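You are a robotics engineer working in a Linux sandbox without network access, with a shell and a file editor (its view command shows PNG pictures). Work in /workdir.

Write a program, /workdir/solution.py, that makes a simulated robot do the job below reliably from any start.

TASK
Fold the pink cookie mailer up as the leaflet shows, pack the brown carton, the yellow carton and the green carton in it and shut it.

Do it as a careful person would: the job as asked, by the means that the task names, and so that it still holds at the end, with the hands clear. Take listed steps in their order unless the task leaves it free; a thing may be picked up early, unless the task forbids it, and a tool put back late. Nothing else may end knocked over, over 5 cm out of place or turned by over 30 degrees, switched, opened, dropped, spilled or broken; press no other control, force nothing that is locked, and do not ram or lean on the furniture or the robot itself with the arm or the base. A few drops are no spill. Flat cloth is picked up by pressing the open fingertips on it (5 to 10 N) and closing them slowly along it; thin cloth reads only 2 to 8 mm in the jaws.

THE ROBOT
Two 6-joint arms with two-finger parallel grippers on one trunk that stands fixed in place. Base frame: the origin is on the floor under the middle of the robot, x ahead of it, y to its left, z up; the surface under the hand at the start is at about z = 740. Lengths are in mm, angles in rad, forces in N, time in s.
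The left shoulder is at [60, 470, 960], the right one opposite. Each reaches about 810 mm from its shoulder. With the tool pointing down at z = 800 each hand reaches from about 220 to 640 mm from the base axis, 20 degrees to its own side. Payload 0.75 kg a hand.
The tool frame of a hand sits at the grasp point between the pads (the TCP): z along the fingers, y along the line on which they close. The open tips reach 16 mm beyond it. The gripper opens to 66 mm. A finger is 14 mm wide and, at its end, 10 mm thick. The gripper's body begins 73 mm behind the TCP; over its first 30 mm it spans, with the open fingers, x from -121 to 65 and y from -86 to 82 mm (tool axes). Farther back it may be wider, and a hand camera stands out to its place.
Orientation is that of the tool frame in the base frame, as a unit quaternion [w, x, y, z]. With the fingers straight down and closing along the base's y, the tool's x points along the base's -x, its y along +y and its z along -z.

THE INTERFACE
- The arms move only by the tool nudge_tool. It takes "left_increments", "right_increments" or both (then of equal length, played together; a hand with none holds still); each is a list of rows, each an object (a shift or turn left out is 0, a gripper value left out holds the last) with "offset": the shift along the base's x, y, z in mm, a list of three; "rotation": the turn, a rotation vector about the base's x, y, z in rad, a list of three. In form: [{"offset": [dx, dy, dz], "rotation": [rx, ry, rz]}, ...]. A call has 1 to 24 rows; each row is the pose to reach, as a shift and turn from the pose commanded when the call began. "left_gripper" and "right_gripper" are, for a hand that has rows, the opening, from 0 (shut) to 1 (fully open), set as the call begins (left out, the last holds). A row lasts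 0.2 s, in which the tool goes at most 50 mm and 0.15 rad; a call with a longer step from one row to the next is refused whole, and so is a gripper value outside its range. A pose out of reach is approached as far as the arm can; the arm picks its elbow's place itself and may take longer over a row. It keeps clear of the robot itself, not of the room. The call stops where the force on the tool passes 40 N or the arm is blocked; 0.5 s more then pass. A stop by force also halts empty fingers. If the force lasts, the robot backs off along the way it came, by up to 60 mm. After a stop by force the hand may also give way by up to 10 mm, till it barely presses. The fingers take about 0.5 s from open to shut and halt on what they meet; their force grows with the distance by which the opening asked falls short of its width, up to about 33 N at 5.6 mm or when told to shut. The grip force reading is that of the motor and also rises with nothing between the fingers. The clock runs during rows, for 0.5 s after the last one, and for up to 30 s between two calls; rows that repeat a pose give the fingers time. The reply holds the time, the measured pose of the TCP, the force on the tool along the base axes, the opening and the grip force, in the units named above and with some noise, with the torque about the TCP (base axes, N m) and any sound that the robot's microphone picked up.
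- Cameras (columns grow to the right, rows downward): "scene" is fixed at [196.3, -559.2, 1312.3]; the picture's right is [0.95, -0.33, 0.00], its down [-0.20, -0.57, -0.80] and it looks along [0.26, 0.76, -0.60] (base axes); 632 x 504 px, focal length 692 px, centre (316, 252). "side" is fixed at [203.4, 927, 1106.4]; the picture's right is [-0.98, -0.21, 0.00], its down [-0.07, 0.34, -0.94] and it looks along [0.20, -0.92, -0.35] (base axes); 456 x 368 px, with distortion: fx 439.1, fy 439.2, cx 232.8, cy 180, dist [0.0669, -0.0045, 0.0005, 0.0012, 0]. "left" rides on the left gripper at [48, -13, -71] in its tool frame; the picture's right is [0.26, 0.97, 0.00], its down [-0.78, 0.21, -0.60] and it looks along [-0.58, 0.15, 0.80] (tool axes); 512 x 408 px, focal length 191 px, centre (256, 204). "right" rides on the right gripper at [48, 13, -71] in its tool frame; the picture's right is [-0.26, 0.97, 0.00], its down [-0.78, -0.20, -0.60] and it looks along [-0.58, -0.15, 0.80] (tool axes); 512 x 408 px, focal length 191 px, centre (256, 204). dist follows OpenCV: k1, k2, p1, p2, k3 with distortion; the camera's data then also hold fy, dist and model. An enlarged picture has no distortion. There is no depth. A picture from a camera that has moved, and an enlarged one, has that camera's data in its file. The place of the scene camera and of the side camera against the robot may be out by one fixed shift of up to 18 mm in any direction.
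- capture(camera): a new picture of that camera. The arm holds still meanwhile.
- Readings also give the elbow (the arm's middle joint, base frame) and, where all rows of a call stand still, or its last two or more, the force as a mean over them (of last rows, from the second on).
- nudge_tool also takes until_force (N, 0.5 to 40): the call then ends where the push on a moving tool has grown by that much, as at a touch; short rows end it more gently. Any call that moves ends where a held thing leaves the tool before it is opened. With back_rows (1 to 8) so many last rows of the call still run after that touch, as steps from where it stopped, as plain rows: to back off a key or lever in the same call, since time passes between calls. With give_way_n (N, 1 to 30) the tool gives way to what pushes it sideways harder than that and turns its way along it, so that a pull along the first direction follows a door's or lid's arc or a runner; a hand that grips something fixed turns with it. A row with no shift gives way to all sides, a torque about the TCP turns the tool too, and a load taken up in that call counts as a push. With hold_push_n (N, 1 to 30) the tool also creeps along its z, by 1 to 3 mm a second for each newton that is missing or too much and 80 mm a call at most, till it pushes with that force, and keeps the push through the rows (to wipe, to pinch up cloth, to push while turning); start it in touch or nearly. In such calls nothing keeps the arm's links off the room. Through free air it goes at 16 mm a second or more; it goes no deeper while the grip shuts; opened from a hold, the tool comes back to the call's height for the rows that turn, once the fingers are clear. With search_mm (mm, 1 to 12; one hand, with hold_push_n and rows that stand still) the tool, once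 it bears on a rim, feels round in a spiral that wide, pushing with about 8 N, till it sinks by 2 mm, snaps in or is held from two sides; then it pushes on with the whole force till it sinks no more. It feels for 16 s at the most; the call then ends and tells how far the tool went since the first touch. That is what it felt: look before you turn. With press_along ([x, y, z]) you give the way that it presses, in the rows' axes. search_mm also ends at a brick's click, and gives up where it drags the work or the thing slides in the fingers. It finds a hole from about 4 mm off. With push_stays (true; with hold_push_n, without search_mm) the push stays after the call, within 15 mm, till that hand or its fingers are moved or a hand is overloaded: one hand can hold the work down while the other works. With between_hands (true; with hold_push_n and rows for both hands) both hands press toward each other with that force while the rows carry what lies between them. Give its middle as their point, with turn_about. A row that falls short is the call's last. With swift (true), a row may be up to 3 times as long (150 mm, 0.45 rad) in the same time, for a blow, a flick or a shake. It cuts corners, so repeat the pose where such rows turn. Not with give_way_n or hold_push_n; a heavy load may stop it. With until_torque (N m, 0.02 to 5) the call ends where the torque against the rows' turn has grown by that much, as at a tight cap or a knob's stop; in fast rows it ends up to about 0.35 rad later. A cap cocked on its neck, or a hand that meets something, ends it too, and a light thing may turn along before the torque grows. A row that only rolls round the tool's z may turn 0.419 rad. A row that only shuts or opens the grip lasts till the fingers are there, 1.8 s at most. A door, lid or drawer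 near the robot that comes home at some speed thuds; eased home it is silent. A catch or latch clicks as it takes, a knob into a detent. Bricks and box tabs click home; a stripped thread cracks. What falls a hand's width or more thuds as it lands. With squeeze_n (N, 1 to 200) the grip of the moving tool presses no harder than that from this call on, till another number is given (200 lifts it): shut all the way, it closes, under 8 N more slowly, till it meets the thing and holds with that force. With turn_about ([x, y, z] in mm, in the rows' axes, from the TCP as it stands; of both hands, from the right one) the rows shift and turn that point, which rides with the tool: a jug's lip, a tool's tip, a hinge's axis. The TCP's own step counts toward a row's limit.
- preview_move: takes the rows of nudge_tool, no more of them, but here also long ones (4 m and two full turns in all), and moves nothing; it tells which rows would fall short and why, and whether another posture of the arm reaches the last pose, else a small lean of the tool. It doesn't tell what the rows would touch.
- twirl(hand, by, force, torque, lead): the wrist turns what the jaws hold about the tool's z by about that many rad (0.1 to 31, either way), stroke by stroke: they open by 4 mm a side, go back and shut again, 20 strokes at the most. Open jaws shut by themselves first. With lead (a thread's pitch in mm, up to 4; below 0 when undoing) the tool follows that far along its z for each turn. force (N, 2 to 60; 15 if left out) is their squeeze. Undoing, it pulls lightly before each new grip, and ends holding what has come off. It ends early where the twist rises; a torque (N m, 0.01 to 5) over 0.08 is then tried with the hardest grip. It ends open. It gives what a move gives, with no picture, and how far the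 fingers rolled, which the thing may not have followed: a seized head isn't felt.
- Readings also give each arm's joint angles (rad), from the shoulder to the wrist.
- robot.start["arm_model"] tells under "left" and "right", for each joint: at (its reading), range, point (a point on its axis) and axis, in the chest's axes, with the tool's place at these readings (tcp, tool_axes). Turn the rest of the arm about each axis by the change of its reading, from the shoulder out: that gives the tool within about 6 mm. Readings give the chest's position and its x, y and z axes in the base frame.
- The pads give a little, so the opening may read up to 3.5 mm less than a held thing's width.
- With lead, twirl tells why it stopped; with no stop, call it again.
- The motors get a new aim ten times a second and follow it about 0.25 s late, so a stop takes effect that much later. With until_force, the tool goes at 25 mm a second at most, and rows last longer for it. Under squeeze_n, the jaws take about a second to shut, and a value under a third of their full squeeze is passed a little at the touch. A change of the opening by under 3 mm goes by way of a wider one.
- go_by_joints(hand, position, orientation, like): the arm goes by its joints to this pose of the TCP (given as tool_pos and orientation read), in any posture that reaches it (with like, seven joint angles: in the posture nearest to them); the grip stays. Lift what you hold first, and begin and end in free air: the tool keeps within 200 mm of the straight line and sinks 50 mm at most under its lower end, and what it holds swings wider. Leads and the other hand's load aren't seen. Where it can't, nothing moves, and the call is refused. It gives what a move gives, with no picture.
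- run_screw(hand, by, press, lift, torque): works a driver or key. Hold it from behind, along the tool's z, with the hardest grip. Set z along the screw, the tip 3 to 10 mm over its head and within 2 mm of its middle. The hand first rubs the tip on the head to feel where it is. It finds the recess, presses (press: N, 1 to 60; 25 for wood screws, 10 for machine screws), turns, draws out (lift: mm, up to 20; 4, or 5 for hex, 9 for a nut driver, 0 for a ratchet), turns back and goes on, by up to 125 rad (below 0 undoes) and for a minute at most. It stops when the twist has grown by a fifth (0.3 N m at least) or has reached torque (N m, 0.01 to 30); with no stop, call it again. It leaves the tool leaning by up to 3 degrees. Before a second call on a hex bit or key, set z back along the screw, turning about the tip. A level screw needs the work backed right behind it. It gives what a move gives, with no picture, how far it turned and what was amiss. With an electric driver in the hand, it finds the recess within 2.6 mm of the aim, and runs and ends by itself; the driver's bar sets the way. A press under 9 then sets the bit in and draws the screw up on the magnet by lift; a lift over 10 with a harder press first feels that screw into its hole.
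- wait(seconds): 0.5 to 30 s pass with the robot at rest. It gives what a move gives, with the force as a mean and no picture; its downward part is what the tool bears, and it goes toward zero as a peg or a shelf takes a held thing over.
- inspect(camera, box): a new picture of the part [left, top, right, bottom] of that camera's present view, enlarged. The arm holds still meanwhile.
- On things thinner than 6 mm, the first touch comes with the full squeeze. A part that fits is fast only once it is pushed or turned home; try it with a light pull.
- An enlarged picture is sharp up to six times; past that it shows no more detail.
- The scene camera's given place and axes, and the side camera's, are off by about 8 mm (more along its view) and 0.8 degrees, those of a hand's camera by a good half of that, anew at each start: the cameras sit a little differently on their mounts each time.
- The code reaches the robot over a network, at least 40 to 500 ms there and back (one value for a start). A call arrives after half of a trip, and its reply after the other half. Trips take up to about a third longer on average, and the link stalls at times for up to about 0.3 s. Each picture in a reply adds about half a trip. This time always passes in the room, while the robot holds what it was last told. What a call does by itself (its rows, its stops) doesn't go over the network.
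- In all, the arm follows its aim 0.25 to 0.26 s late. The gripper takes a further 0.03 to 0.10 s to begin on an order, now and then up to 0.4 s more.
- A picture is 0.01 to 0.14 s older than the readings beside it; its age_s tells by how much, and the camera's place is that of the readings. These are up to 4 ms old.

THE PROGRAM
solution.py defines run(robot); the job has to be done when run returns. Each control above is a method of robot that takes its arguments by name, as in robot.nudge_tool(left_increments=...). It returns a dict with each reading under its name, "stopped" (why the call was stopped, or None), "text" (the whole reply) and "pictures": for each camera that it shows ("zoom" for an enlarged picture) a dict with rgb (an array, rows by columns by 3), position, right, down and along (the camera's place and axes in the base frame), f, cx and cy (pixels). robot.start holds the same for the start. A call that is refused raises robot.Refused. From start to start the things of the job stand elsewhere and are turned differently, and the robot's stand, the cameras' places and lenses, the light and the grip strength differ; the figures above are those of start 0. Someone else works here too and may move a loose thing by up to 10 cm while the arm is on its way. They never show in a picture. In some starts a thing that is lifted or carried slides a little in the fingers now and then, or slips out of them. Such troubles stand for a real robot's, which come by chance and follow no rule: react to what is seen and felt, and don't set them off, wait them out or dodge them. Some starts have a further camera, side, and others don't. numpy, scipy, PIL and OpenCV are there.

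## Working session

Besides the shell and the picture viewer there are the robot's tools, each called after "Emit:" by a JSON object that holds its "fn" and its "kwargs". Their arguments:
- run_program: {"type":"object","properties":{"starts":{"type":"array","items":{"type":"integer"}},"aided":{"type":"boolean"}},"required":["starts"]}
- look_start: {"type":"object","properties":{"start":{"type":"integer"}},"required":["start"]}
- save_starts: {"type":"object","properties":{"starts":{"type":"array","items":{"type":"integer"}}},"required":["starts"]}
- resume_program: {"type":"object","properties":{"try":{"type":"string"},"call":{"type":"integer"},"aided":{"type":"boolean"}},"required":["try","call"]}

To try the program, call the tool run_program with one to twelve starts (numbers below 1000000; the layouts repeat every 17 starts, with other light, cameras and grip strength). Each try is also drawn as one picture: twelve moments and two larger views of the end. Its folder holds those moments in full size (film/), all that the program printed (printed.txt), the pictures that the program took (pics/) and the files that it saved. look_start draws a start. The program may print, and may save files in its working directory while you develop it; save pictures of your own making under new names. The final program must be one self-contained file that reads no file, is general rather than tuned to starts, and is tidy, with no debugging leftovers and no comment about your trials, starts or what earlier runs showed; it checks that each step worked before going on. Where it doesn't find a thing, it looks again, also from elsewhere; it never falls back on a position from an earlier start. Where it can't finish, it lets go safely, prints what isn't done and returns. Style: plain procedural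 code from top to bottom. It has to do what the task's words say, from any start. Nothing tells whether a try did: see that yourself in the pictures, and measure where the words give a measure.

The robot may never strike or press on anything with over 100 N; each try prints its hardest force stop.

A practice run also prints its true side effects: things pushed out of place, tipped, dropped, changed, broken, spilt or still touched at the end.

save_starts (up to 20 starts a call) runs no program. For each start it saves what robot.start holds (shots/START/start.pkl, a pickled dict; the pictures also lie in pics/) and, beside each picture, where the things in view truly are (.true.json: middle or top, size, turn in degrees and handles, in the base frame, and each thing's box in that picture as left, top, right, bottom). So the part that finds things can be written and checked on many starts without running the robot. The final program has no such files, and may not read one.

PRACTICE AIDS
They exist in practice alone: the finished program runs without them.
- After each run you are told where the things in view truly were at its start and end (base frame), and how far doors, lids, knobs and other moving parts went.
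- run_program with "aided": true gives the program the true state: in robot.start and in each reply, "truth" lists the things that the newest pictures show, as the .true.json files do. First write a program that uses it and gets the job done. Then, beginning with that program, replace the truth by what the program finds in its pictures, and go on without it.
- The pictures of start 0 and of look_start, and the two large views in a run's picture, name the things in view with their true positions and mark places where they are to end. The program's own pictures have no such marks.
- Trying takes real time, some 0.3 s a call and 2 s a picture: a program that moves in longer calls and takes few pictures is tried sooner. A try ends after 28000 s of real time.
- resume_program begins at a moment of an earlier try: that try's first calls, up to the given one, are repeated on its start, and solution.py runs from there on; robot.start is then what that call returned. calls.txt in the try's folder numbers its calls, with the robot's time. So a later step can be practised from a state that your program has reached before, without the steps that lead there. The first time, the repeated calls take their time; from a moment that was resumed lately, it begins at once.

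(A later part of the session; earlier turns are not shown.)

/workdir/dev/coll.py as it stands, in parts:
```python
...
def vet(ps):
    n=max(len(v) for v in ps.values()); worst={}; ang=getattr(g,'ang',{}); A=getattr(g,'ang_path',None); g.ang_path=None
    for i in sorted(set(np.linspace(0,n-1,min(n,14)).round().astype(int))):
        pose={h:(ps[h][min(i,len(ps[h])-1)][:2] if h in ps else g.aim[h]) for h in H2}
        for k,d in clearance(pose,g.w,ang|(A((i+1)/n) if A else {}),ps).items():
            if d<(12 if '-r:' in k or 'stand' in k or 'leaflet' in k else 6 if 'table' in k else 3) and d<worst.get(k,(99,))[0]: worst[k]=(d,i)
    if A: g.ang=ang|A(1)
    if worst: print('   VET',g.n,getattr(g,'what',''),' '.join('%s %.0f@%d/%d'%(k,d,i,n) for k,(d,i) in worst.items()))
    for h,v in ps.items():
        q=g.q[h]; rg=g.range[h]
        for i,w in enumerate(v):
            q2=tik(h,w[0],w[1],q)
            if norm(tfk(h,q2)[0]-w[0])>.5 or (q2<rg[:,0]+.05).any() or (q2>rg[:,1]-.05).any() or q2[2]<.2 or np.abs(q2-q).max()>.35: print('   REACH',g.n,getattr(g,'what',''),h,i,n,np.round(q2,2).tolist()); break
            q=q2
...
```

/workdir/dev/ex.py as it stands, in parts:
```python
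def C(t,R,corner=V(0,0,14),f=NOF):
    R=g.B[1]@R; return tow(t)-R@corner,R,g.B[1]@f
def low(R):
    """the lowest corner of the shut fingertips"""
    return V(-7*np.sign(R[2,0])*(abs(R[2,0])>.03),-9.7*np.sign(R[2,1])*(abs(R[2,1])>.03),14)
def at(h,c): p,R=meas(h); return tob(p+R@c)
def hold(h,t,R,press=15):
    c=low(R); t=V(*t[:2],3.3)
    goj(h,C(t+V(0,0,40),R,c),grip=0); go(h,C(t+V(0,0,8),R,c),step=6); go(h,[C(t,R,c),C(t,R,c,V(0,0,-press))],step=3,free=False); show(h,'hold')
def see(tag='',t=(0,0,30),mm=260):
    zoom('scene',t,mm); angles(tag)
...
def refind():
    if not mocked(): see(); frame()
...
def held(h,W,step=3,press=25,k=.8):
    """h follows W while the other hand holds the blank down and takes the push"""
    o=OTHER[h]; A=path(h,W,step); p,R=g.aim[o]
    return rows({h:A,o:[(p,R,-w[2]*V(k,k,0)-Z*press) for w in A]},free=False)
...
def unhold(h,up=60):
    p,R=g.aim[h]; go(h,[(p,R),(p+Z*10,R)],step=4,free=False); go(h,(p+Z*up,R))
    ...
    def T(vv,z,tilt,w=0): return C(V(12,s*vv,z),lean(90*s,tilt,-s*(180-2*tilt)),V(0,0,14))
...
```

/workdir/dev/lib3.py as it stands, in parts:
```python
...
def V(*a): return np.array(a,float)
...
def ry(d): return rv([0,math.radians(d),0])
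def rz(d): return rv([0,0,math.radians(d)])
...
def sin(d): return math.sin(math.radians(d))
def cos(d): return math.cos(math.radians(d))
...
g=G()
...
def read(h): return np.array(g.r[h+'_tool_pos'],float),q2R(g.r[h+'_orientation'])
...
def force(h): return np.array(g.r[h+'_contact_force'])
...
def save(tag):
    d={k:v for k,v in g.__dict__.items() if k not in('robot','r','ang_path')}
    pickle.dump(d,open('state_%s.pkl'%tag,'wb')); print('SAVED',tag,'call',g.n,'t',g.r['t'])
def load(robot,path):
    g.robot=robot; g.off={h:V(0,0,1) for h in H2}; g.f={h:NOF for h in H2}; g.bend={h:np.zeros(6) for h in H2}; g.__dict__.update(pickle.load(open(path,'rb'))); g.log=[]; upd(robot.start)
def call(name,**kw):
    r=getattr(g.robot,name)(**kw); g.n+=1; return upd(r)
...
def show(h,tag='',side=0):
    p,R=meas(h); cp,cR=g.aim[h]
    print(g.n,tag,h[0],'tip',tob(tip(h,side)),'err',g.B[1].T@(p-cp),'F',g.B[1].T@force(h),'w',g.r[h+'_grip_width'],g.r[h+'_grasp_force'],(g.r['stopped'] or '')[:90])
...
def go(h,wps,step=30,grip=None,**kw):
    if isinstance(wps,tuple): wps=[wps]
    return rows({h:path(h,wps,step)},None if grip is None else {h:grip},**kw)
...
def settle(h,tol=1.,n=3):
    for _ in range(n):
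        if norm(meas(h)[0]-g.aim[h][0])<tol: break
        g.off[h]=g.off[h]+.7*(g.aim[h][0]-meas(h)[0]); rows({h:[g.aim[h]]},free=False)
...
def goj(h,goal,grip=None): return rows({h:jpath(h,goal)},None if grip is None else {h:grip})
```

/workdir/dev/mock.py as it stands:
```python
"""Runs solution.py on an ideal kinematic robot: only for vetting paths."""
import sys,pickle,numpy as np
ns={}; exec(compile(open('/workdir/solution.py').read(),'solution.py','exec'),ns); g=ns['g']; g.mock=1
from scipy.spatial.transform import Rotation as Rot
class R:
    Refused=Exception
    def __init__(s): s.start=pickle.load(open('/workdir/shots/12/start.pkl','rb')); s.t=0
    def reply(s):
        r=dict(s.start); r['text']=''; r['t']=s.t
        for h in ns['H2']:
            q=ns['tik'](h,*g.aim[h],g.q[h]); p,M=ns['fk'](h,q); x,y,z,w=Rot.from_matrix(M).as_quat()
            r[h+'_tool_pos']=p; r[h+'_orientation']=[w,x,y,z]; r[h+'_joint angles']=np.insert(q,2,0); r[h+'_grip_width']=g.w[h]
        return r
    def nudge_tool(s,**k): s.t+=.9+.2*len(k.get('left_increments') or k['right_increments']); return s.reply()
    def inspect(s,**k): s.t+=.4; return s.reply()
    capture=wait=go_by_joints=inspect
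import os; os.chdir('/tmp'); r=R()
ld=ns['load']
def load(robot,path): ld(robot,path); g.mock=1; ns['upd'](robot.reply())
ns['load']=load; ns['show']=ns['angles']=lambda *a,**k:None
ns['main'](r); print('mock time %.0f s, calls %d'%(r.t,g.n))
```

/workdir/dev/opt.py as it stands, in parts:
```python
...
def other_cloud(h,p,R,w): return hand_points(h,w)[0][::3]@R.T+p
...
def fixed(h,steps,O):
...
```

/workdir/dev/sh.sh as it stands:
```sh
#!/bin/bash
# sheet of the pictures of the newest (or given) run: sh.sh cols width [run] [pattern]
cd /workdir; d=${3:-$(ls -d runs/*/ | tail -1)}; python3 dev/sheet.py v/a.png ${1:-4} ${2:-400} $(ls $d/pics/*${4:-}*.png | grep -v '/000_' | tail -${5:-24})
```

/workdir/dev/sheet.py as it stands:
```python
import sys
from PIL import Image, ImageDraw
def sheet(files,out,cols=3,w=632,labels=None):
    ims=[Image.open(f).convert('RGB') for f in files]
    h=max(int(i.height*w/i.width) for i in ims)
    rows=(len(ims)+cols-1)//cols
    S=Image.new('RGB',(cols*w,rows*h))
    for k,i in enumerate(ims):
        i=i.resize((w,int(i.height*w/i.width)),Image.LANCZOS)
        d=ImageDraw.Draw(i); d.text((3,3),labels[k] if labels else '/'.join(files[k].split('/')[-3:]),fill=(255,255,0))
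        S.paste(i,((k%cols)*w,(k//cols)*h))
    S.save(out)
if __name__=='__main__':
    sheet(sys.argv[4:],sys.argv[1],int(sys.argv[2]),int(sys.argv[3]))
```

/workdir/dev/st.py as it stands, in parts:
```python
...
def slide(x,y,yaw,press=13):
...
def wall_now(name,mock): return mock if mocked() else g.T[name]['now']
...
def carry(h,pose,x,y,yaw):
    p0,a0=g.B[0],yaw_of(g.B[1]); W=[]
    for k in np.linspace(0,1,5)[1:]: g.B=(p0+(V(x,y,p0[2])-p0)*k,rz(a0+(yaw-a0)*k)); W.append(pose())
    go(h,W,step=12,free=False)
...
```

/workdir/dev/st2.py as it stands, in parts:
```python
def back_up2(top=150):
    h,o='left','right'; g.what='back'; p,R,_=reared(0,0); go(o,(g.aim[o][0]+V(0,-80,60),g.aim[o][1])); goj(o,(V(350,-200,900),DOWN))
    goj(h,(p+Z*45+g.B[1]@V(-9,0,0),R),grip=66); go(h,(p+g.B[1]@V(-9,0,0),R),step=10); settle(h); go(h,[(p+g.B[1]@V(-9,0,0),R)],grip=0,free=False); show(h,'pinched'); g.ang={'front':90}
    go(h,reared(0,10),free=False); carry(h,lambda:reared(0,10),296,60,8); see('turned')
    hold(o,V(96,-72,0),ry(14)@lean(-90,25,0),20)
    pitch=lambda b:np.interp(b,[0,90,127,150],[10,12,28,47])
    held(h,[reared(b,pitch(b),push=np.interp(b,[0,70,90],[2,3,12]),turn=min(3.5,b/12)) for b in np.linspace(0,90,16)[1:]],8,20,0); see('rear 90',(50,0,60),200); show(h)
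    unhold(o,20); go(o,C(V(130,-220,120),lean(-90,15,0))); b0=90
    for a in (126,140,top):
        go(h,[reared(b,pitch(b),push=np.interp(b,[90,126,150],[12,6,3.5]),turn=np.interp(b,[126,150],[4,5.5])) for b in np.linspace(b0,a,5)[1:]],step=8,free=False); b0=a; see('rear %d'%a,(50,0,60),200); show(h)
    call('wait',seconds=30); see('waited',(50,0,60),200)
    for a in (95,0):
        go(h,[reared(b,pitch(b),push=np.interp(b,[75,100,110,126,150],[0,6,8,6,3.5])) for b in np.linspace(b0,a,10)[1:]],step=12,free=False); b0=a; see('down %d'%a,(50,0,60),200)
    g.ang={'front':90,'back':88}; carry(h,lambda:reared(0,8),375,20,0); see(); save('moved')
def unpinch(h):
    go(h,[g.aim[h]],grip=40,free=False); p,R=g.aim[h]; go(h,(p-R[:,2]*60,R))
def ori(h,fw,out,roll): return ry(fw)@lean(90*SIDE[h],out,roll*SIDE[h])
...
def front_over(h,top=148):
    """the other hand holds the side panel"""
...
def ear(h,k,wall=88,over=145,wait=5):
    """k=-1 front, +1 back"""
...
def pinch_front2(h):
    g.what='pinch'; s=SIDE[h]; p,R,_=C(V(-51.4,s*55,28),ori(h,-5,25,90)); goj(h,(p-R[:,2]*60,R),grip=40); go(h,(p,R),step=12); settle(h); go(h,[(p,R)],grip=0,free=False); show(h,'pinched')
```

View /workdir/v/a.png

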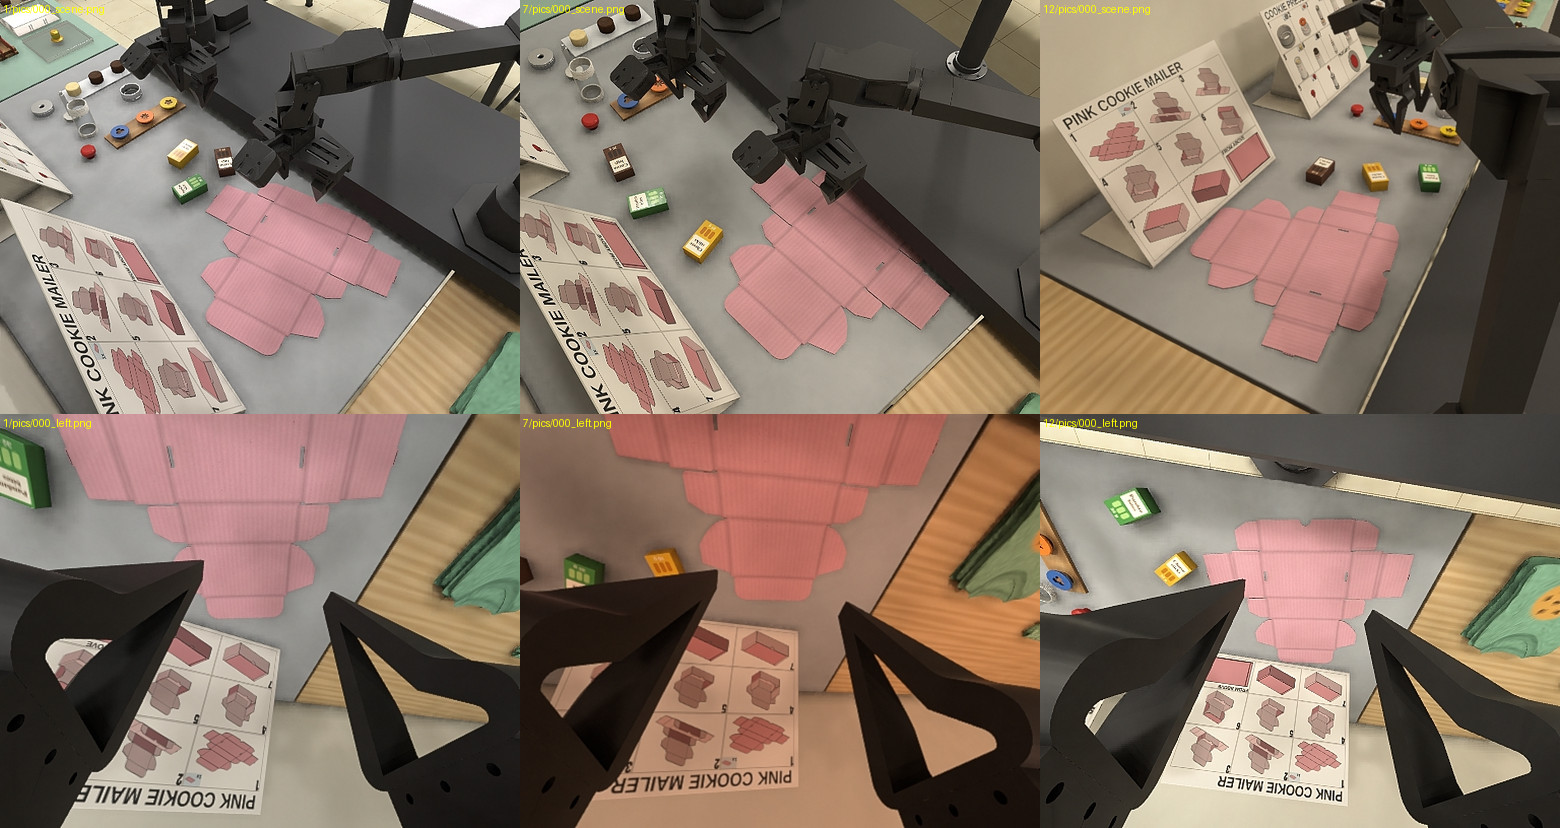

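```bash
cd /workdir/dev; cat >> st2.py <<'EOF'
def front_up2():
    h,o='right','left'; v=-55; g.what='front'; R=rz(8)@ori(h,-4,33,-90); c=V(low(R)[0],33*np.sign(-R[0,1]),14)
    def pad(u,z,fu=0,fz=0): return C(V(u,v,z),R,c,V(fu,0,fz))
    goj(h,pad(-120,70),grip=66)
    hold(o,V(33,12,0),ori(o,0,29,90),22)
    for k in range(8):
        refind(); b0=wall_now('front wall',(0,11,65)[min(k,2)])
        if b0>55: break
        e=-51.4-57.4*cos(b0); gap=min(57.4*sin(b0),18); z0=57.4*sin(b0)-gap
        go(h,pad(e-7,z0+7),step=7); go(h,pad(e-6,z0+3),step=2); settle(h)
        if b0<6:
            go(h,[pad(e-6,1),pad(e-6,1,0,-5)],step=2,free=False)
            held(h,[pad(e,1,3,-6),pad(e+1,1,8,-8),pad(e+1,1,8,-20)],4,22); print('push',at(h,c),g.B[1].T@force(h))
            W=[pad(e+1,1,10,0)]+[pad(-51.4-56*cos(b),1+56*sin(b),10*cos(b)+2*sin(b),3*cos(b)-10*sin(b)) for b in (5,10,20,30,40)]; top=40
        else:
            top=115; held(h,[pad(e-3,z0+2),pad(e+1,z0+2,7)],4,22); print('push',at(h,c),g.B[1].T@force(h))
            def z(b): return 57.4*sin(b)-gap+2 if b<=70 else np.interp(b,[70,95],[56-gap,36])
            W=[pad(-51.4-(56.4*cos(b) if b<90 else z(b)/math.tan(math.radians(b))),z(b),np.interp(b,[b0,40,60,90,115],[8,8,7,7,9]),np.interp(b,[b0,30,60],[1,-1,0])) for b in np.linspace(b0,top,14)]
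        g.ang_path=lambda t:{'front':b0+(top-b0)*t}
        held(h,W,6,22); print('lifted',at(h,c),g.B[1].T@force(h),g.B[1].T@force(o)); see('',(-50,0,30),150)
        a=at(h,c); g.ang={'front':11 if top<90 else 65}; held(h,[pad(a[0]-15,min(a[2],38)),pad(-116 if top<90 else -95,min(a[2],38))],10,22)
    p,R=g.aim[h]; go(h,[(p+Z*50,R),(p+V(30,-120,70),R)]); unhold(o,80); refind()
EOF
sed -i "s/; go(o,(g.aim\[o\]\[0\]+V(0,-80,60),g.aim\[o\]\[1\])); goj(o,(V(350,-200,900),DOWN))/; goj(o,(V(350,-200,900),DOWN))/" st2.py
cat > e.py <<'EOF'
def main(robot):
    load(robot,'/workdir/runs/031_start12/state_cal.pkl'); g.leaf=583; g.ang={}; g.off={h:V(0,0,1) for h in H2}
    slide(310,170,22); refind(); save('slid')
    front_up2(); save('front'); g.leaf=570
    back_up2(); unpinch('left'); refind(); save('back')
    hold('right',V(0,-170,0),ori('right',0,20,-150),22); front_over('left'); unhold('right',70); refind(); save('over')
    pinch_front2('left'); ear('right',1); ear('right',-1); save('ears')
EOF
./mk.sh lib3.py model.py vis1.py cal2.py coll.py ex.py st.py st2.py e.py; python3 mock.py 2>&1 | grep -E 'VET|REACH|mock|Err' | head -24
```

```text
   VET 50 front r:finger-stand 10@18/19
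   VET 54 front r:finger-stand 4@2/10 r:rail-stand -1@8/10
   VET 55 front r:rail-stand -1@0/3
   VET 56 front r:rail-stand 0@1/3
   VET 57 front r:rail-stand 2@0/8
   VET 58 front r:rail-stand 7@0/12 r:tip-front -2@11/12 r:finger-front -1@3/12
   VET 60 front r:finger-stand 6@3/4
   VET 61 front r:finger-stand 6@0/5 r:rail-stand -0@2/5
   VET 62 front r:rail-stand 0@0/3
   VET 63 front r:rail-stand 4@0/4 r:tip-front -2@3/4 r:finger-front -0@2/4
   VET 64 front r:rail-stand 8@0/25 r:tip-front -1@0/25 r:finger-front -2@0/25
   VET 67 front r:tip-front -5@4/8 r:finger-front -6@4/8
   VET 72 back l:finger-stand -13@22/23
   VET 73 back l:finger-stand -31@4/5
   REACH 73 back left 3 5 [0.94, 0.15, 2.58, 1.56, 0.15, -1.73]
   VET 74 back l:cam-stand -17@0/1 l:tip-front -4@0/1 l:finger-front -5@0/1 l:finger-fearL -1@0/1
   VET 75 back l:cam-stand -7@0/2 l:tip-front -4@1/2 l:finger-front -7@1/2 l:finger-fearL -2@1/2 l:rail-stand 1@1/2
   REACH 75 back left 0 2 [0.84, 0.21, 2.55, 1.5, 0.26, -1.73]
   VET 76 back l:rail-stand 1@0/9 l:tip-fearL -2@5/9 l:finger-fearL -6@6/9 l:tip-front -4@8/9 l:finger-front -7@7/9
   VET 81 back l:rail-stand 7@0/30 l:tip-front -5@0/30 l:finger-front -6@0/30 l:finger-fearL -0@0/30
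   VET 91 back l:wrist-leaflet -7@3/4
   VET 95 back l:wrist-leaflet 7@0/18
   VET 97 back l:tip-front -4@17/18 l:rail-stand 2@17/18 l:finger-front -7@17/18 l:finger-fearL -2@17/18
   VET 99 back l:rail-stand 3@0/8 l:finger-fearL -6@5/8 l:finger-front -7@7/8 l:tip-front -6@7/8
```

```bash
cd /workdir/dev; cat >> st2.py <<'EOF'
def reared(theta,pitch,v=-62,s=27,push=0,turn=0):
    G=ry(pitch); Q=ry(theta)
    return C(V(51.4,0,1.35)+Q@V(-102.8,0,0)+G@V(0,v,s),G@ori('right',0,25,-90),f=Q@V(push,0,turn))
def back_up2(top=150):
    h,o='right','left'; g.what='back'; p,R,_=reared(0,0); goj(o,(V(350,330,900),ori(o,0,0,0)))
    goj(h,(p+Z*45+g.B[1]@V(-9,0,0),R),grip=66); go(h,(p+g.B[1]@V(-9,0,0),R),step=10); settle(h); go(h,[(p+g.B[1]@V(-9,0,0),R)],grip=0,free=False); show(h,'pinched'); g.ang={'front':105}
    go(h,reared(0,15),free=False); carry(h,lambda:reared(0,15),286,30,-14); see('turned')
    hold(o,V(96,72,0),ori(o,14,25,0),20)
    pitch=lambda b:np.interp(b,[0,90,127,150],[15,15,28,47])
    held(h,[reared(b,pitch(b),push=np.interp(b,[0,70,90],[2,3,12]),turn=min(3.5,b/12)) for b in np.linspace(0,90,16)[1:]],8,20,0); see('rear 90',(50,0,60),200); show(h)
    unhold(o,20); go(o,C(V(130,220,120),ori(o,0,15,0))); b0=90
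    for a in (126,140,top):
        go(h,[reared(b,pitch(b),push=np.interp(b,[90,126,150],[12,6,3.5]),turn=np.interp(b,[126,150],[4,5.5])) for b in np.linspace(b0,a,5)[1:]],step=8,free=False); b0=a; see('rear %d'%a,(50,0,60),200); show(h)
    call('wait',seconds=30); see('waited',(50,0,60),200)
    for a in (95,0):
        go(h,[reared(b,pitch(b),push=np.interp(b,[75,100,110,126,150],[0,6,8,6,3.5])) for b in np.linspace(b0,a,10)[1:]],step=12,free=False); b0=a; see('down %d'%a,(50,0,60),200)
    g.ang={'front':105,'back':88}; carry(h,lambda:reared(0,15),375,20,0); go(h,reared(0,0),free=False); g.ang['front']=90; see()
EOF
cat > e.py <<'EOF'
def main(robot):
    load(robot,'/workdir/runs/031_start12/state_cal.pkl'); g.leaf=583; g.ang={}; g.off={h:V(0,0,1) for h in H2}
    slide(311,170,23); refind(); save('slid')
    front_up2(); save('front'); g.leaf=560
    back_up2(); unpinch('right'); refind(); save('back')
    hold('left',V(0,175,0),ori('left',0,20,-150),22); front_over('right'); unhold('left',70); refind(); save('over')
    pinch_front2('right'); ear('left',1); ear('left',-1); save('ears')
EOF
./mk.sh lib3.py model.py vis1.py cal2.py coll.py ex.py st.py st2.py e.py; python3 mock.py 2>&1 | grep -E 'VET|REACH|mock|Err' | tail -n +13
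```

```text
   VET 75 back r:tip-front -5@1/3 r:finger-front -8@1/3 r:finger-fearR -3@1/3
   REACH 75 back right 2 3 [1.04, 1.18, 0.6, 0.49, 1.32, -1.13]
   VET 76 back r:finger-front -7@10/13 r:tip-front -5@10/13 r:rail-stand 2@12/13 r:finger-fearR -1@12/13
   VET 81 back r:cam-stand 6@0/30 r:tip-front -4@4/30 r:finger-front -4@2/30 r:finger-fearR -1@0/30
   VET 97 back r:tip-front -4@14/18 r:cam-stand 7@16/18 r:finger-front -3@16/18 r:finger-fearR -1@17/18 r:rail-stand 2@17/18
   VET 99 back r:rail-stand 4@0/12 r:finger-front -9@10/12 r:finger-fearR -3@10/12 r:tip-front -3@10/12 r:rail-lid -5@11/12 r:plate-lid -4@11/12 r:rail-wingR -7@11/12 r:plate-wingR -4@11/12
   VET 100 back r:tip-front -5@1/3 r:finger-front -7@1/3 r:rail-lid 3@0/3 r:plate-lid 0@0/3 r:finger-fearR -3@0/3 r:rail-wingR 2@0/3 r:plate-wingR 1@0/3
   VET 105 back l:rail-wingL 3@5/6
   VET 106 back l:rail-wingL 2@1/9
   VET 109 over r:finger-front -2@2/17 r:tip-front -2@16/17
   VET 112 over r:tip-front -4@0/10 r:finger-front 2@0/10
   VET 115 over l:rail-wingL 2@4/7
   VET 120 pinch r:tip-front -2@0/1 r:finger-front -2@0/1 r:finger-fearR -2@0/1
   VET 122 ear l:finger-bearL 0@7/8
   VET 123 ear l:finger-bearL -2@3/21 l:tip-bearL -0@14/21
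   VET 126 ear l:tip-bearL -6@2/13 l:finger-bearL -8@1/13
   VET 130 ear l:finger-fearL -4@17/21 l:tip-fearL -2@14/21 l:finger-front 1@20/21
   VET 133 ear l:finger-fearL -7@0/13 l:tip-fearL -5@1/13
mock time 204 s, calls 135
```

```bash
cd /workdir/dev; python3 - <<'EOF'
s=open('st2.py').read()
i=s.rindex('def back_up2'); t=s[i:]
t=t.replace("go(h,reared(0,15),free=False); carry(h,lambda:reared(0,15),286,30,-14)","go(h,reared(0,0),free=False); carry(h,lambda:reared(0,0),315,70,0); go(h,reared(0,14),free=False); carry(h,lambda:reared(0,14),286,30,-14)")
t=t[:t.index("    for a in (95,0):")]+'''    go(h,[reared(b,pitch(b),push=np.interp(b,[75,100,110,126,150],[0,6,8,6,3.5])) for b in np.linspace(top,60,12)[1:]],step=12,free=False); see('down 60',(50,0,60),200)
    carry(h,lambda:reared(50,10),340,25,-7); go(h,[reared(b,b/5) for b in (40,30,20,10,0)],step=12,free=False)
    g.ang={'front':90,'back':88}; carry(h,lambda:reared(0,0),375,20,0); see()
'''
open('st2.py','w').write(s[:i]+t)
EOF
./mk.sh lib3.py model.py vis1.py cal2.py coll.py ex.py st.py st2.py e.py; python3 mock.py 2>&1 | grep -E 'VET|REACH|mock|Err' | grep ' back '
```

```text
   VET 74 back r:tip-front -4@0/1 r:finger-front -5@0/1 r:finger-fearR -1@0/1
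   VET 75 back r:tip-front -3@0/1 r:finger-front -5@0/1 r:finger-fearR -2@0/1
   VET 76 back r:tip-front -6@3/8 r:finger-front -8@5/8 r:rail-stand -5@7/8 r:finger-fearR -2@7/8
   VET 77 back r:rail-stand 3@0/3 r:tip-front -5@1/3 r:finger-front -7@0/3 r:finger-fearR -3@1/3
   VET 78 back r:rail-stand 1@7/8 r:finger-front -7@5/8 r:tip-front -5@6/8 r:finger-fearR -2@7/8
   VET 83 back r:cam-stand 5@0/30 r:tip-front -4@4/30 r:finger-front -4@2/30 r:finger-fearR -1@0/30
   VET 100 back r:tip-front -3@9/10 r:finger-front -5@9/10 r:rail-stand 6@9/10 r:finger-fearR -2@9/10
   VET 101 back r:finger-front -9@2/4 r:finger-fearR -1@3/4 r:tip-front -1@3/4
   VET 106 back l:rail-wingL 3@5/6
   VET 107 back l:rail-wingL 2@1/9
```

Emit:
{"fn": "resume_program", "kwargs": {"try": "031_start12", "call": 44, "aided": true}}

```text
start 12: the program ran to its end; ended at 189 s after 33 calls; force stops 1, the hardest at 40 N; side effects: none; picture: runs/071_start12/film.png
truly, at the start (base frame, mm): pink cookie mailer middle [359.0, 110.0, 741.0], turned -81.0 degrees; brown carton middle [499.0, -126.0, 754.0], turned -180.0 degrees; pink cookie mailer inside top [363.0, 111.0, 743.0], turned -81.0 degrees; yellow carton middle [381.0, -163.0, 754.0], turned 39.0 degrees; green carton middle [273.0, -218.0, 754.0], turned 24.0 degrees; orange star disc middle [368.0, -436.0, 760.0], turned -90.0 degrees; blue clover disc middle [448.0, -436.0, 760.0], turned -90.0 degrees; pink cookie mailer right inner wall middle [386.0, -74.0, 741.0], turned to -0.0 degrees (shut 90.0, open 0.0); wooden disc rest middle [368.0, -436.0, 749.0], turned -90.0 degrees; yellow flower disc middle [288.0, -436.0, 760.0], turned -90.0 degrees; pink cookie mailer right wall top middle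 [382.0, -43.0, 741.0], turned to -0.0 degrees (shut 90.0, open 0.0); pink cookie mailer front wall middle [279.0, 99.0, 741.0], turned to 0.0 degrees (shut 90.0, open 0.0); red press knob middle [543.0, -436.0, 754.0], turned -90.0 degrees; pink cookie mailer left front ear middle [264.0, 210.0, 741.0], turned to -0.0 degrees (shut 90.0, open 0.0); pink cookie mailer right outer wall middle [377.0, -11.0, 741.0], turned to -0.0 degrees (shut 90.0, open 0.0); pink cookie mailer right front ear middle [297.0, -12.0, 741.0], turned to -0.0 degrees (shut 90.0, open 0.0)
truly, at the end (base frame, mm): pink cookie mailer middle [311.0, 171.0, 742.0], turned -65.0 degrees; brown carton middle [499.0, -126.0, 754.0], turned -180.0 degrees; pink cookie mailer inside top [315.0, 173.0, 743.0], turned -65.0 degrees; yellow carton middle [381.0, -163.0, 754.0], turned 39.0 degrees; green carton middle [273.0, -218.0, 754.0], turned 24.0 degrees; pink cookie mailer back wall middle [385.0, 205.0, 742.0], turned to 0.0 degrees (shut 90.0, open 0.0); pink cookie mailer right front ear middle [287.0, 36.0, 745.0], turned to 0.0 degrees (shut 90.0, open 0.0); pink cookie mailer front wall middle [239.0, 138.0, 745.0], turned to 6.6 degrees (shut 90.0, open 0.0); pink cookie mailer right outer wall middle [363.0, 60.0, 742.0], turned to 0.6 degrees (shut 90.0, open 0.0); pink cookie mailer left back ear middle [336.0, 306.0, 742.0], turned to 0.1 degrees (shut 90.0, open 0.0); pink cookie mailer left outer wall middle [260.0, 283.0, 742.0], turned to 0.0 degrees (shut 90.0, open 0.0); pink cookie mailer right wall top middle [376.0, 31.0, 742.0], turned to -0.3 degrees (shut 90.0, open 0.0); pink cookie mailer lid middle [456.0, 238.0, 742.0], turned to -0.1 degrees (shut 90.0, open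 0.0); pink cookie mailer right back ear middle [430.0, 102.0, 742.0], turned to 0.0 degrees (shut 90.0, open 0.0); pink cookie mailer left wall top middle [247.0, 312.0, 742.0], turned to 0.5 degrees (shut 90.0, open 0.0); pink cookie mailer left front ear middle [193.0, 240.0, 745.0], turned to 0.1 degrees (shut 90.0, open 0.0)
truly, parts that move: pink cookie mailer right inner wall turns from 90 (shut) to 0 (open) degrees: -0 at the start, -0 to 0.4 on the way, 0.3 at the end; pink cookie mailer right wall top turns from 90 (shut) to 0 (open) degrees: -0 at the start, -0.3 to -0 on the way, -0.3 at the end; pink cookie mailer front wall turns from 90 (shut) to 0 (open) degrees: 0 at the start, 0 to 24.7 on the way, 6.6 at the end; pink cookie mailer left front ear turns from 90 (shut) to 0 (open) degrees: -0 at the start, -0 to 0.1 on the way, 0.1 at the end; pink cookie mailer right outer wall turns from 90 (shut) to 0 (open) degrees: -0 at the start, -0 to 0.6 on the way, 0.6 at the end; pink cookie mailer right front ear turns from 90 (shut) to 0 (open) degrees: -0 at the start, -0 to -0 on the way, 0 at the end; pink cookie mailer left inner wall turns from 90 (shut) to 0 (open) degrees: -0 at the start, -0 to -0 on the way, -0 at the end; pink cookie mailer left wall top turns from 90 (shut) to 0 (open) degrees: -0 at the start, -0 to 0.5 on the way, 0.5 at the end
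{'left': array([ 25. , 125. ,   3.3]), 'right': array([  25. , -180. ,    3.3])}
miss {'left': array([ 0.7, -0.9, -0. ]), 'right': array([ 7. , -5.2, -0. ])} [ 6.6 -4.7  4.2] [-2.3 -4.  11.7]
miss {'left': array([ 1.6, -1.7, -0. ]), 'right': array([ 6.3, -5.1, -0. ])} [-2.  -0.3  6.3] [-7.1 -4.2 11.6]
miss {'left': array([ 1.8, -0.6,  0. ]), 'right': array([ 4.3, -4.1, -0. ])} [-2.2  6.3 15.3] [-7.7 -0.4 11.4]
54  ANG  [310.0, 170.0, 742.0] 22.0 0
SAVED slid call 54 t 146.0
58 hold l tip [32.7  6.8  6.5] err [-0.3  0.9 -0.2] F [ 3.7 -5.7 21.1] w 0.0 25.3 
59  ANG  [309.0, 171.0, 741.0] 22.0 0
push [-108.9  -56.8   -0.1] [-5.8  4.  18.1]
lifted [-99.2 -61.3  24.3] [-16.6  -5.9   1.1] [10.6 -1.3 18.8]
68  ANG fw=25 [310.0, 171.0, 741.0] 24.0 0
70  ANG fw=7 [311.0, 170.0, 741.0] 24.0 0
   > stopped in row 4 (left hand): the force on the tool passed its limit at 40 N (the readings are from after the stop); the commanded pose is now the measured one
ABORT stopped in row 4 (left hand): the force on the tool passed its limit at 40 N (the readings are from after the stop); the commanded pose is now the measured one
76  l tip [32.6  6.6  7. ] err [0. 0. 0.] F [ 1.  -1.1 -0.4] w 0.0 0.1 stopped in row 4 (left hand): the force on the tool passed its limit at 40 N (the readings
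76  r tip [-74.3 -47.5   8.3] err [0. 0. 0.] F [-2.2 -1.3  0.7] w 66.1 0.0 stopped in row 4 (left hand): the force on the tool passed its limit at 40 N (the readings
77 abort ANG fw=7 [311.0, 171.0, 742.0] 25.0 0
```

```bash
cd /workdir; bash dev/sh.sh 3 520 runs/071_start12; python3 - <<'EOF'
import pickle,numpy as np
np.set_printoptions(precision=2,suppress=True,linewidth=200)
g=pickle.load(open('runs/071_start12/state_slid.pkl','rb')); print(g['q'],g['off'])
EOF
ls runs/071_start12/film; grep -n -A12 'SAVED slid\|scoop' runs/067_start12/printed.txt | head -30
```

```text
{'left': array([ 0.5 , -0.03,  2.43,  0.4 ,  0.69,  0.26]), 'right': array([0.92, 0.83, 1.01, 0.2 , 1.06, 0.7 ])} {'left': array([ 0.84, -0.17,  0.81]), 'right': array([0., 0., 1.])}
00_117s.png
01_126s.png
02_126s.png
03_134s.png
04_142s.png
05_151s.png
06_151s.png
07_162s.png
08_172s.png
09_182s.png
10_182s.png
11_189s.png
3:SAVED slid call 51 t 141.3
4-55 hold l tip [15.1 15.1  7.1] err [-0.4  0.5 -0. ] F [ 2.2 -4.9 19.7] w 0.0 26.2 
5-56  ANG  [310.0, 111.0, 741.0] 26.0 0
6-down [-117.6  -68.7   -0.9] [ 1.6  1.8 11.6]
7-push [-107.8  -72.2    1. ] [-17.3  -6.5   0.7]
8-lifted 34.330749326753065 54.159022647170325 [-17.7  -5.3   1.8]
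9:66 scooped ANG fw=34 [310.0, 113.0, 741.0] 28.0 0
10-68  ANG fw=13 [310.0, 113.0, 741.0] 28.0 0
11-71 pushed ANG fw=95 [311.0, 114.0, 741.0] 30.0 0
12-74 crept ANG fw=58 [309.0, 112.0, 741.0] 31.0 0
13-76 over ANG fw=125 [309.0, 112.0, 741.0] 32.0 0
14-81  ANG fw=67 [310.0, 112.0, 741.0] 32.0 0
15-SAVED front call 81 t 230.6
16-87 pinched r tip [-55.1 -59.2  28.4] err [1.  2.8 0.6] F [-3.8 -2.9  1.8] w 2.5 32.7 
17-89 tilted ANG fw=76 liw=-4 low=-25 lwt=-6 [314.0, 108.0, 780.0] 31.0 12
18-91 under ANG fw=76 liw=-4 low=-24 lwt=-5 [317.0, 107.0, 780.0] 31.0 13
19-SAVED under call 91 t 251.8
20-93 lowered ANG fw=92 lbe=27 low=-4 [317.0, 110.0, 755.0] 29.0 12
21-96 released ANG fw=67 lbe=12 low=-8 [319.0, 90.0, 748.0] 32.0 3
```

View /workdir/v/a.png

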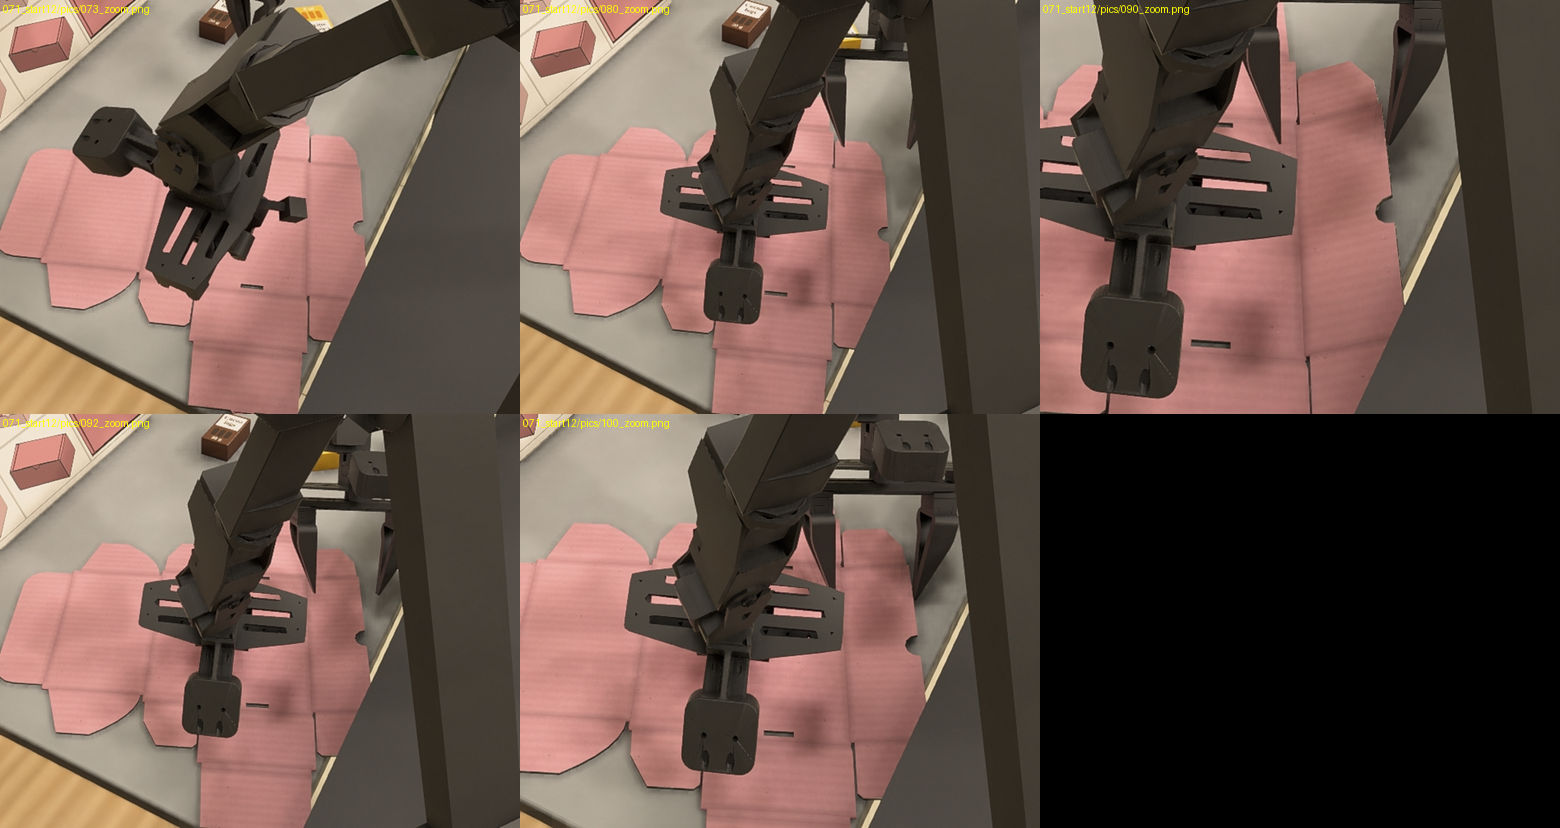

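```bash
cd /workdir/dev; python3 - <<'EOF'
s=open('coll.py').read()
s=s.replace("or np.abs(q2-q).max()>.35:","or np.abs(q2-q).max()>.35 or q2[4]<.4:")
open('coll.py','w').write(s)
EOF
./mk.sh lib3.py model.py vis1.py cal2.py coll.py ex.py st.py st2.py e.py; python3 mock.py 2>&1 | grep -E 'REACH|mock|Err' | head -20
cat > o2.py <<'EOF'
exec(open('opt.py').read())
g.B=(V(311,170,740),rz(23)); c=V(0,0,14); R=rz(8)@ori('right',-4,33,-90); cc=V(low(R)[0],33*np.sign(-R[0,1]),14)
S=[(V(33,12,3),c,0,{'front':b},(),other_cloud('right',V(u,-55,z)-R@cc,R,66)) for b,u,z in ((0,-110,1),(60,-80,40),(115,-30,36))]
fixed('left',S,itertools.product((0,10,20),(10,17,24,30),(0,45,90,-45)))
EOF
python3 o2.py
```

```text
   REACH 47 drag left 15 16 [0.5, 0.29, 2.48, 0.83, 0.39, -0.22]
   REACH 48 drag left 0 5 [0.5, 0.29, 2.48, 0.83, 0.39, -0.22]
   REACH 51 front left 8 12 [0.63, 0.21, 2.33, 0.92, 0.39, 1.32]
   REACH 52 front left 0 6 [0.68, 0.31, 2.3, 1.16, 0.29, 1.61]
   REACH 53 front left 0 9 [0.68, 0.41, 2.3, 1.54, 0.27, 1.22]
   REACH 57 front left 0 8 [0.68, 0.43, 2.3, 1.61, 0.28, 1.15]
   REACH 58 front left 0 12 [0.68, 0.43, 2.3, 1.61, 0.28, 1.15]
   REACH 60 front left 0 4 [0.68, 0.43, 2.3, 1.61, 0.28, 1.15]
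   REACH 63 front left 0 4 [0.68, 0.43, 2.3, 1.61, 0.28, 1.15]
   REACH 64 front left 0 25 [0.68, 0.43, 2.3, 1.61, 0.28, 1.15]
   REACH 67 front left 0 8 [0.68, 0.43, 2.3, 1.61, 0.28, 1.15]
   REACH 69 front left 0 7 [0.68, 0.43, 2.3, 1.61, 0.28, 1.15]
   REACH 70 front left 0 3 [0.68, 0.31, 2.3, 1.18, 0.29, 1.59]
   REACH 100 back right 9 10 [1.06, 0.55, 1.85, 0.45, 0.37, -0.94]
   REACH 101 back right 0 4 [1.02, 0.56, 1.83, 0.49, 0.4, -1.03]
   REACH 120 pinch right 5 6 [0.98, 0.59, 1.78, 0.45, 0.39, 1.99]
   REACH 121 pinch right 0 1 [0.98, 0.59, 1.78, 0.45, 0.39, 1.99]
mock time 205 s, calls 136
17 table (20, 30, 90) q5 0.61 q4 1.3 q6 1.4
17 rail-front (10, 30, 90) q5 0.43 q4 1.5 q6 1.2
17 hand (10, 24, 90) q5 0.42 q4 1.1 q6 1.6
17 table (20, 30, -45) q5 0.61 q4 1.3 q6 1.0
16 hand (20, 24, 90) q5 0.62 q4 1.0 q6 1.7
15 rail-front (0, 24, 90) q5 0.21 q4 1.2 q6 1.5
14 hand (20, 24, 45) q5 0.62 q4 1.0 q6 0.9
13 hand (20, 30, 0) q5 0.61 q4 1.3 q6 0.2
12 hand (10, 30, 0) q5 0.43 q4 1.4 q6 0.4
12 cam-front (10, 30, -45) q5 0.43 q4 1.4 q6 1.1
11 hand (0, 30, 0) q5 0.26 q4 1.9 q6 0.8
11 hand (10, 24, 45) q5 0.42 q4 1.1 q6 0.8
11 table (20, 30, 45) q5 0.61 q4 1.3 q6 0.6
10 hand (20, 24, -45) q5 0.62 q4 1.0 q6 0.7
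```

```bash
cd /workdir/dev; cat >> st2.py <<'EOF'
def front_up2():
    h,o='right','left'; v=-55; g.what='front'; R=rz(8)@ori(h,-4,33,-90); c=V(low(R)[0],33*np.sign(-R[0,1]),14)
    def pad(u,z,fu=0,fz=0): return C(V(u,v,z),R,c,V(fu,0,fz))
    goj(h,pad(-120,70),grip=66)
    hold(o,V(33,12,0),ori(o,20,24,90),21)
    for k in range(6):
        refind(); b0=wall_now('front wall',(0,65)[min(k,1)])
        if b0>55: break
        e=-51.4-57.4*cos(b0); gap=min(57.4*sin(b0),18); z0=57.4*sin(b0)-gap
        go(h,pad(e-7,z0+7),step=7); go(h,pad(e-6,z0+3),step=2); settle(h)
        if b0<6:
            go(h,[pad(e-6,1),pad(e-6,1,0,-5)],step=2,free=False)
            held(h,[pad(e,1,3,-6),pad(e+1,1,8,-8),pad(e+1,1,8,-20)],4,21)
        else: held(h,[pad(e-3,z0+2),pad(e+1,z0+2,7,-2)],4,21)
        print('push',at(h,c),g.B[1].T@force(h)); gap=max(gap-2,0)
        def edge(b): return pad(-51.4-56.4*cos(b),57.4*sin(b)-gap,np.interp(b,[0,30,65],[9,7,4]),np.interp(b,[0,20,65],[1,2,-2]))
        for a in (25,45,65):
            if a>b0+5: held(h,[edge(b) for b in np.linspace(b0,a,5)],6,21); b0=a; print('lifted',a,at(h,c),g.B[1].T@force(h),g.B[1].T@force(o)); see('',(-50,0,30),150)
        held(h,[pad(-66,46-gap/2,4,-3),pad(-55,38,6,-2),pad(-37,35,8,-3)],6,21); print('over',at(h,c),g.B[1].T@force(h),g.B[1].T@force(o)); see('',(-50,0,30),150)
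        g.ang={'front':65}; held(h,[pad(-60,38),pad(-98,38)],10,21)
    p,R=g.aim[h]; go(h,[(p+Z*50,R),(p+V(30,-120,70),R)]); unhold(o,80); refind()
EOF
sed -i "s/ori(h,-5,25,90)/ori(h,0,20,90)/; s/G@ori('right',0,25,-90)/G@ori('right',0,22,-90)/" st2.py
./mk.sh lib3.py model.py vis1.py cal2.py coll.py ex.py st.py st2.py e.py; python3 mock.py 2>&1 | grep -E 'REACH|mock|Err|front l' | head -20
```

```text
   REACH 47 drag left 15 16 [0.5, 0.29, 2.48, 0.83, 0.39, -0.22]
   REACH 48 drag left 0 5 [0.5, 0.29, 2.48, 0.83, 0.39, -0.22]
mock time 198 s, calls 136
```

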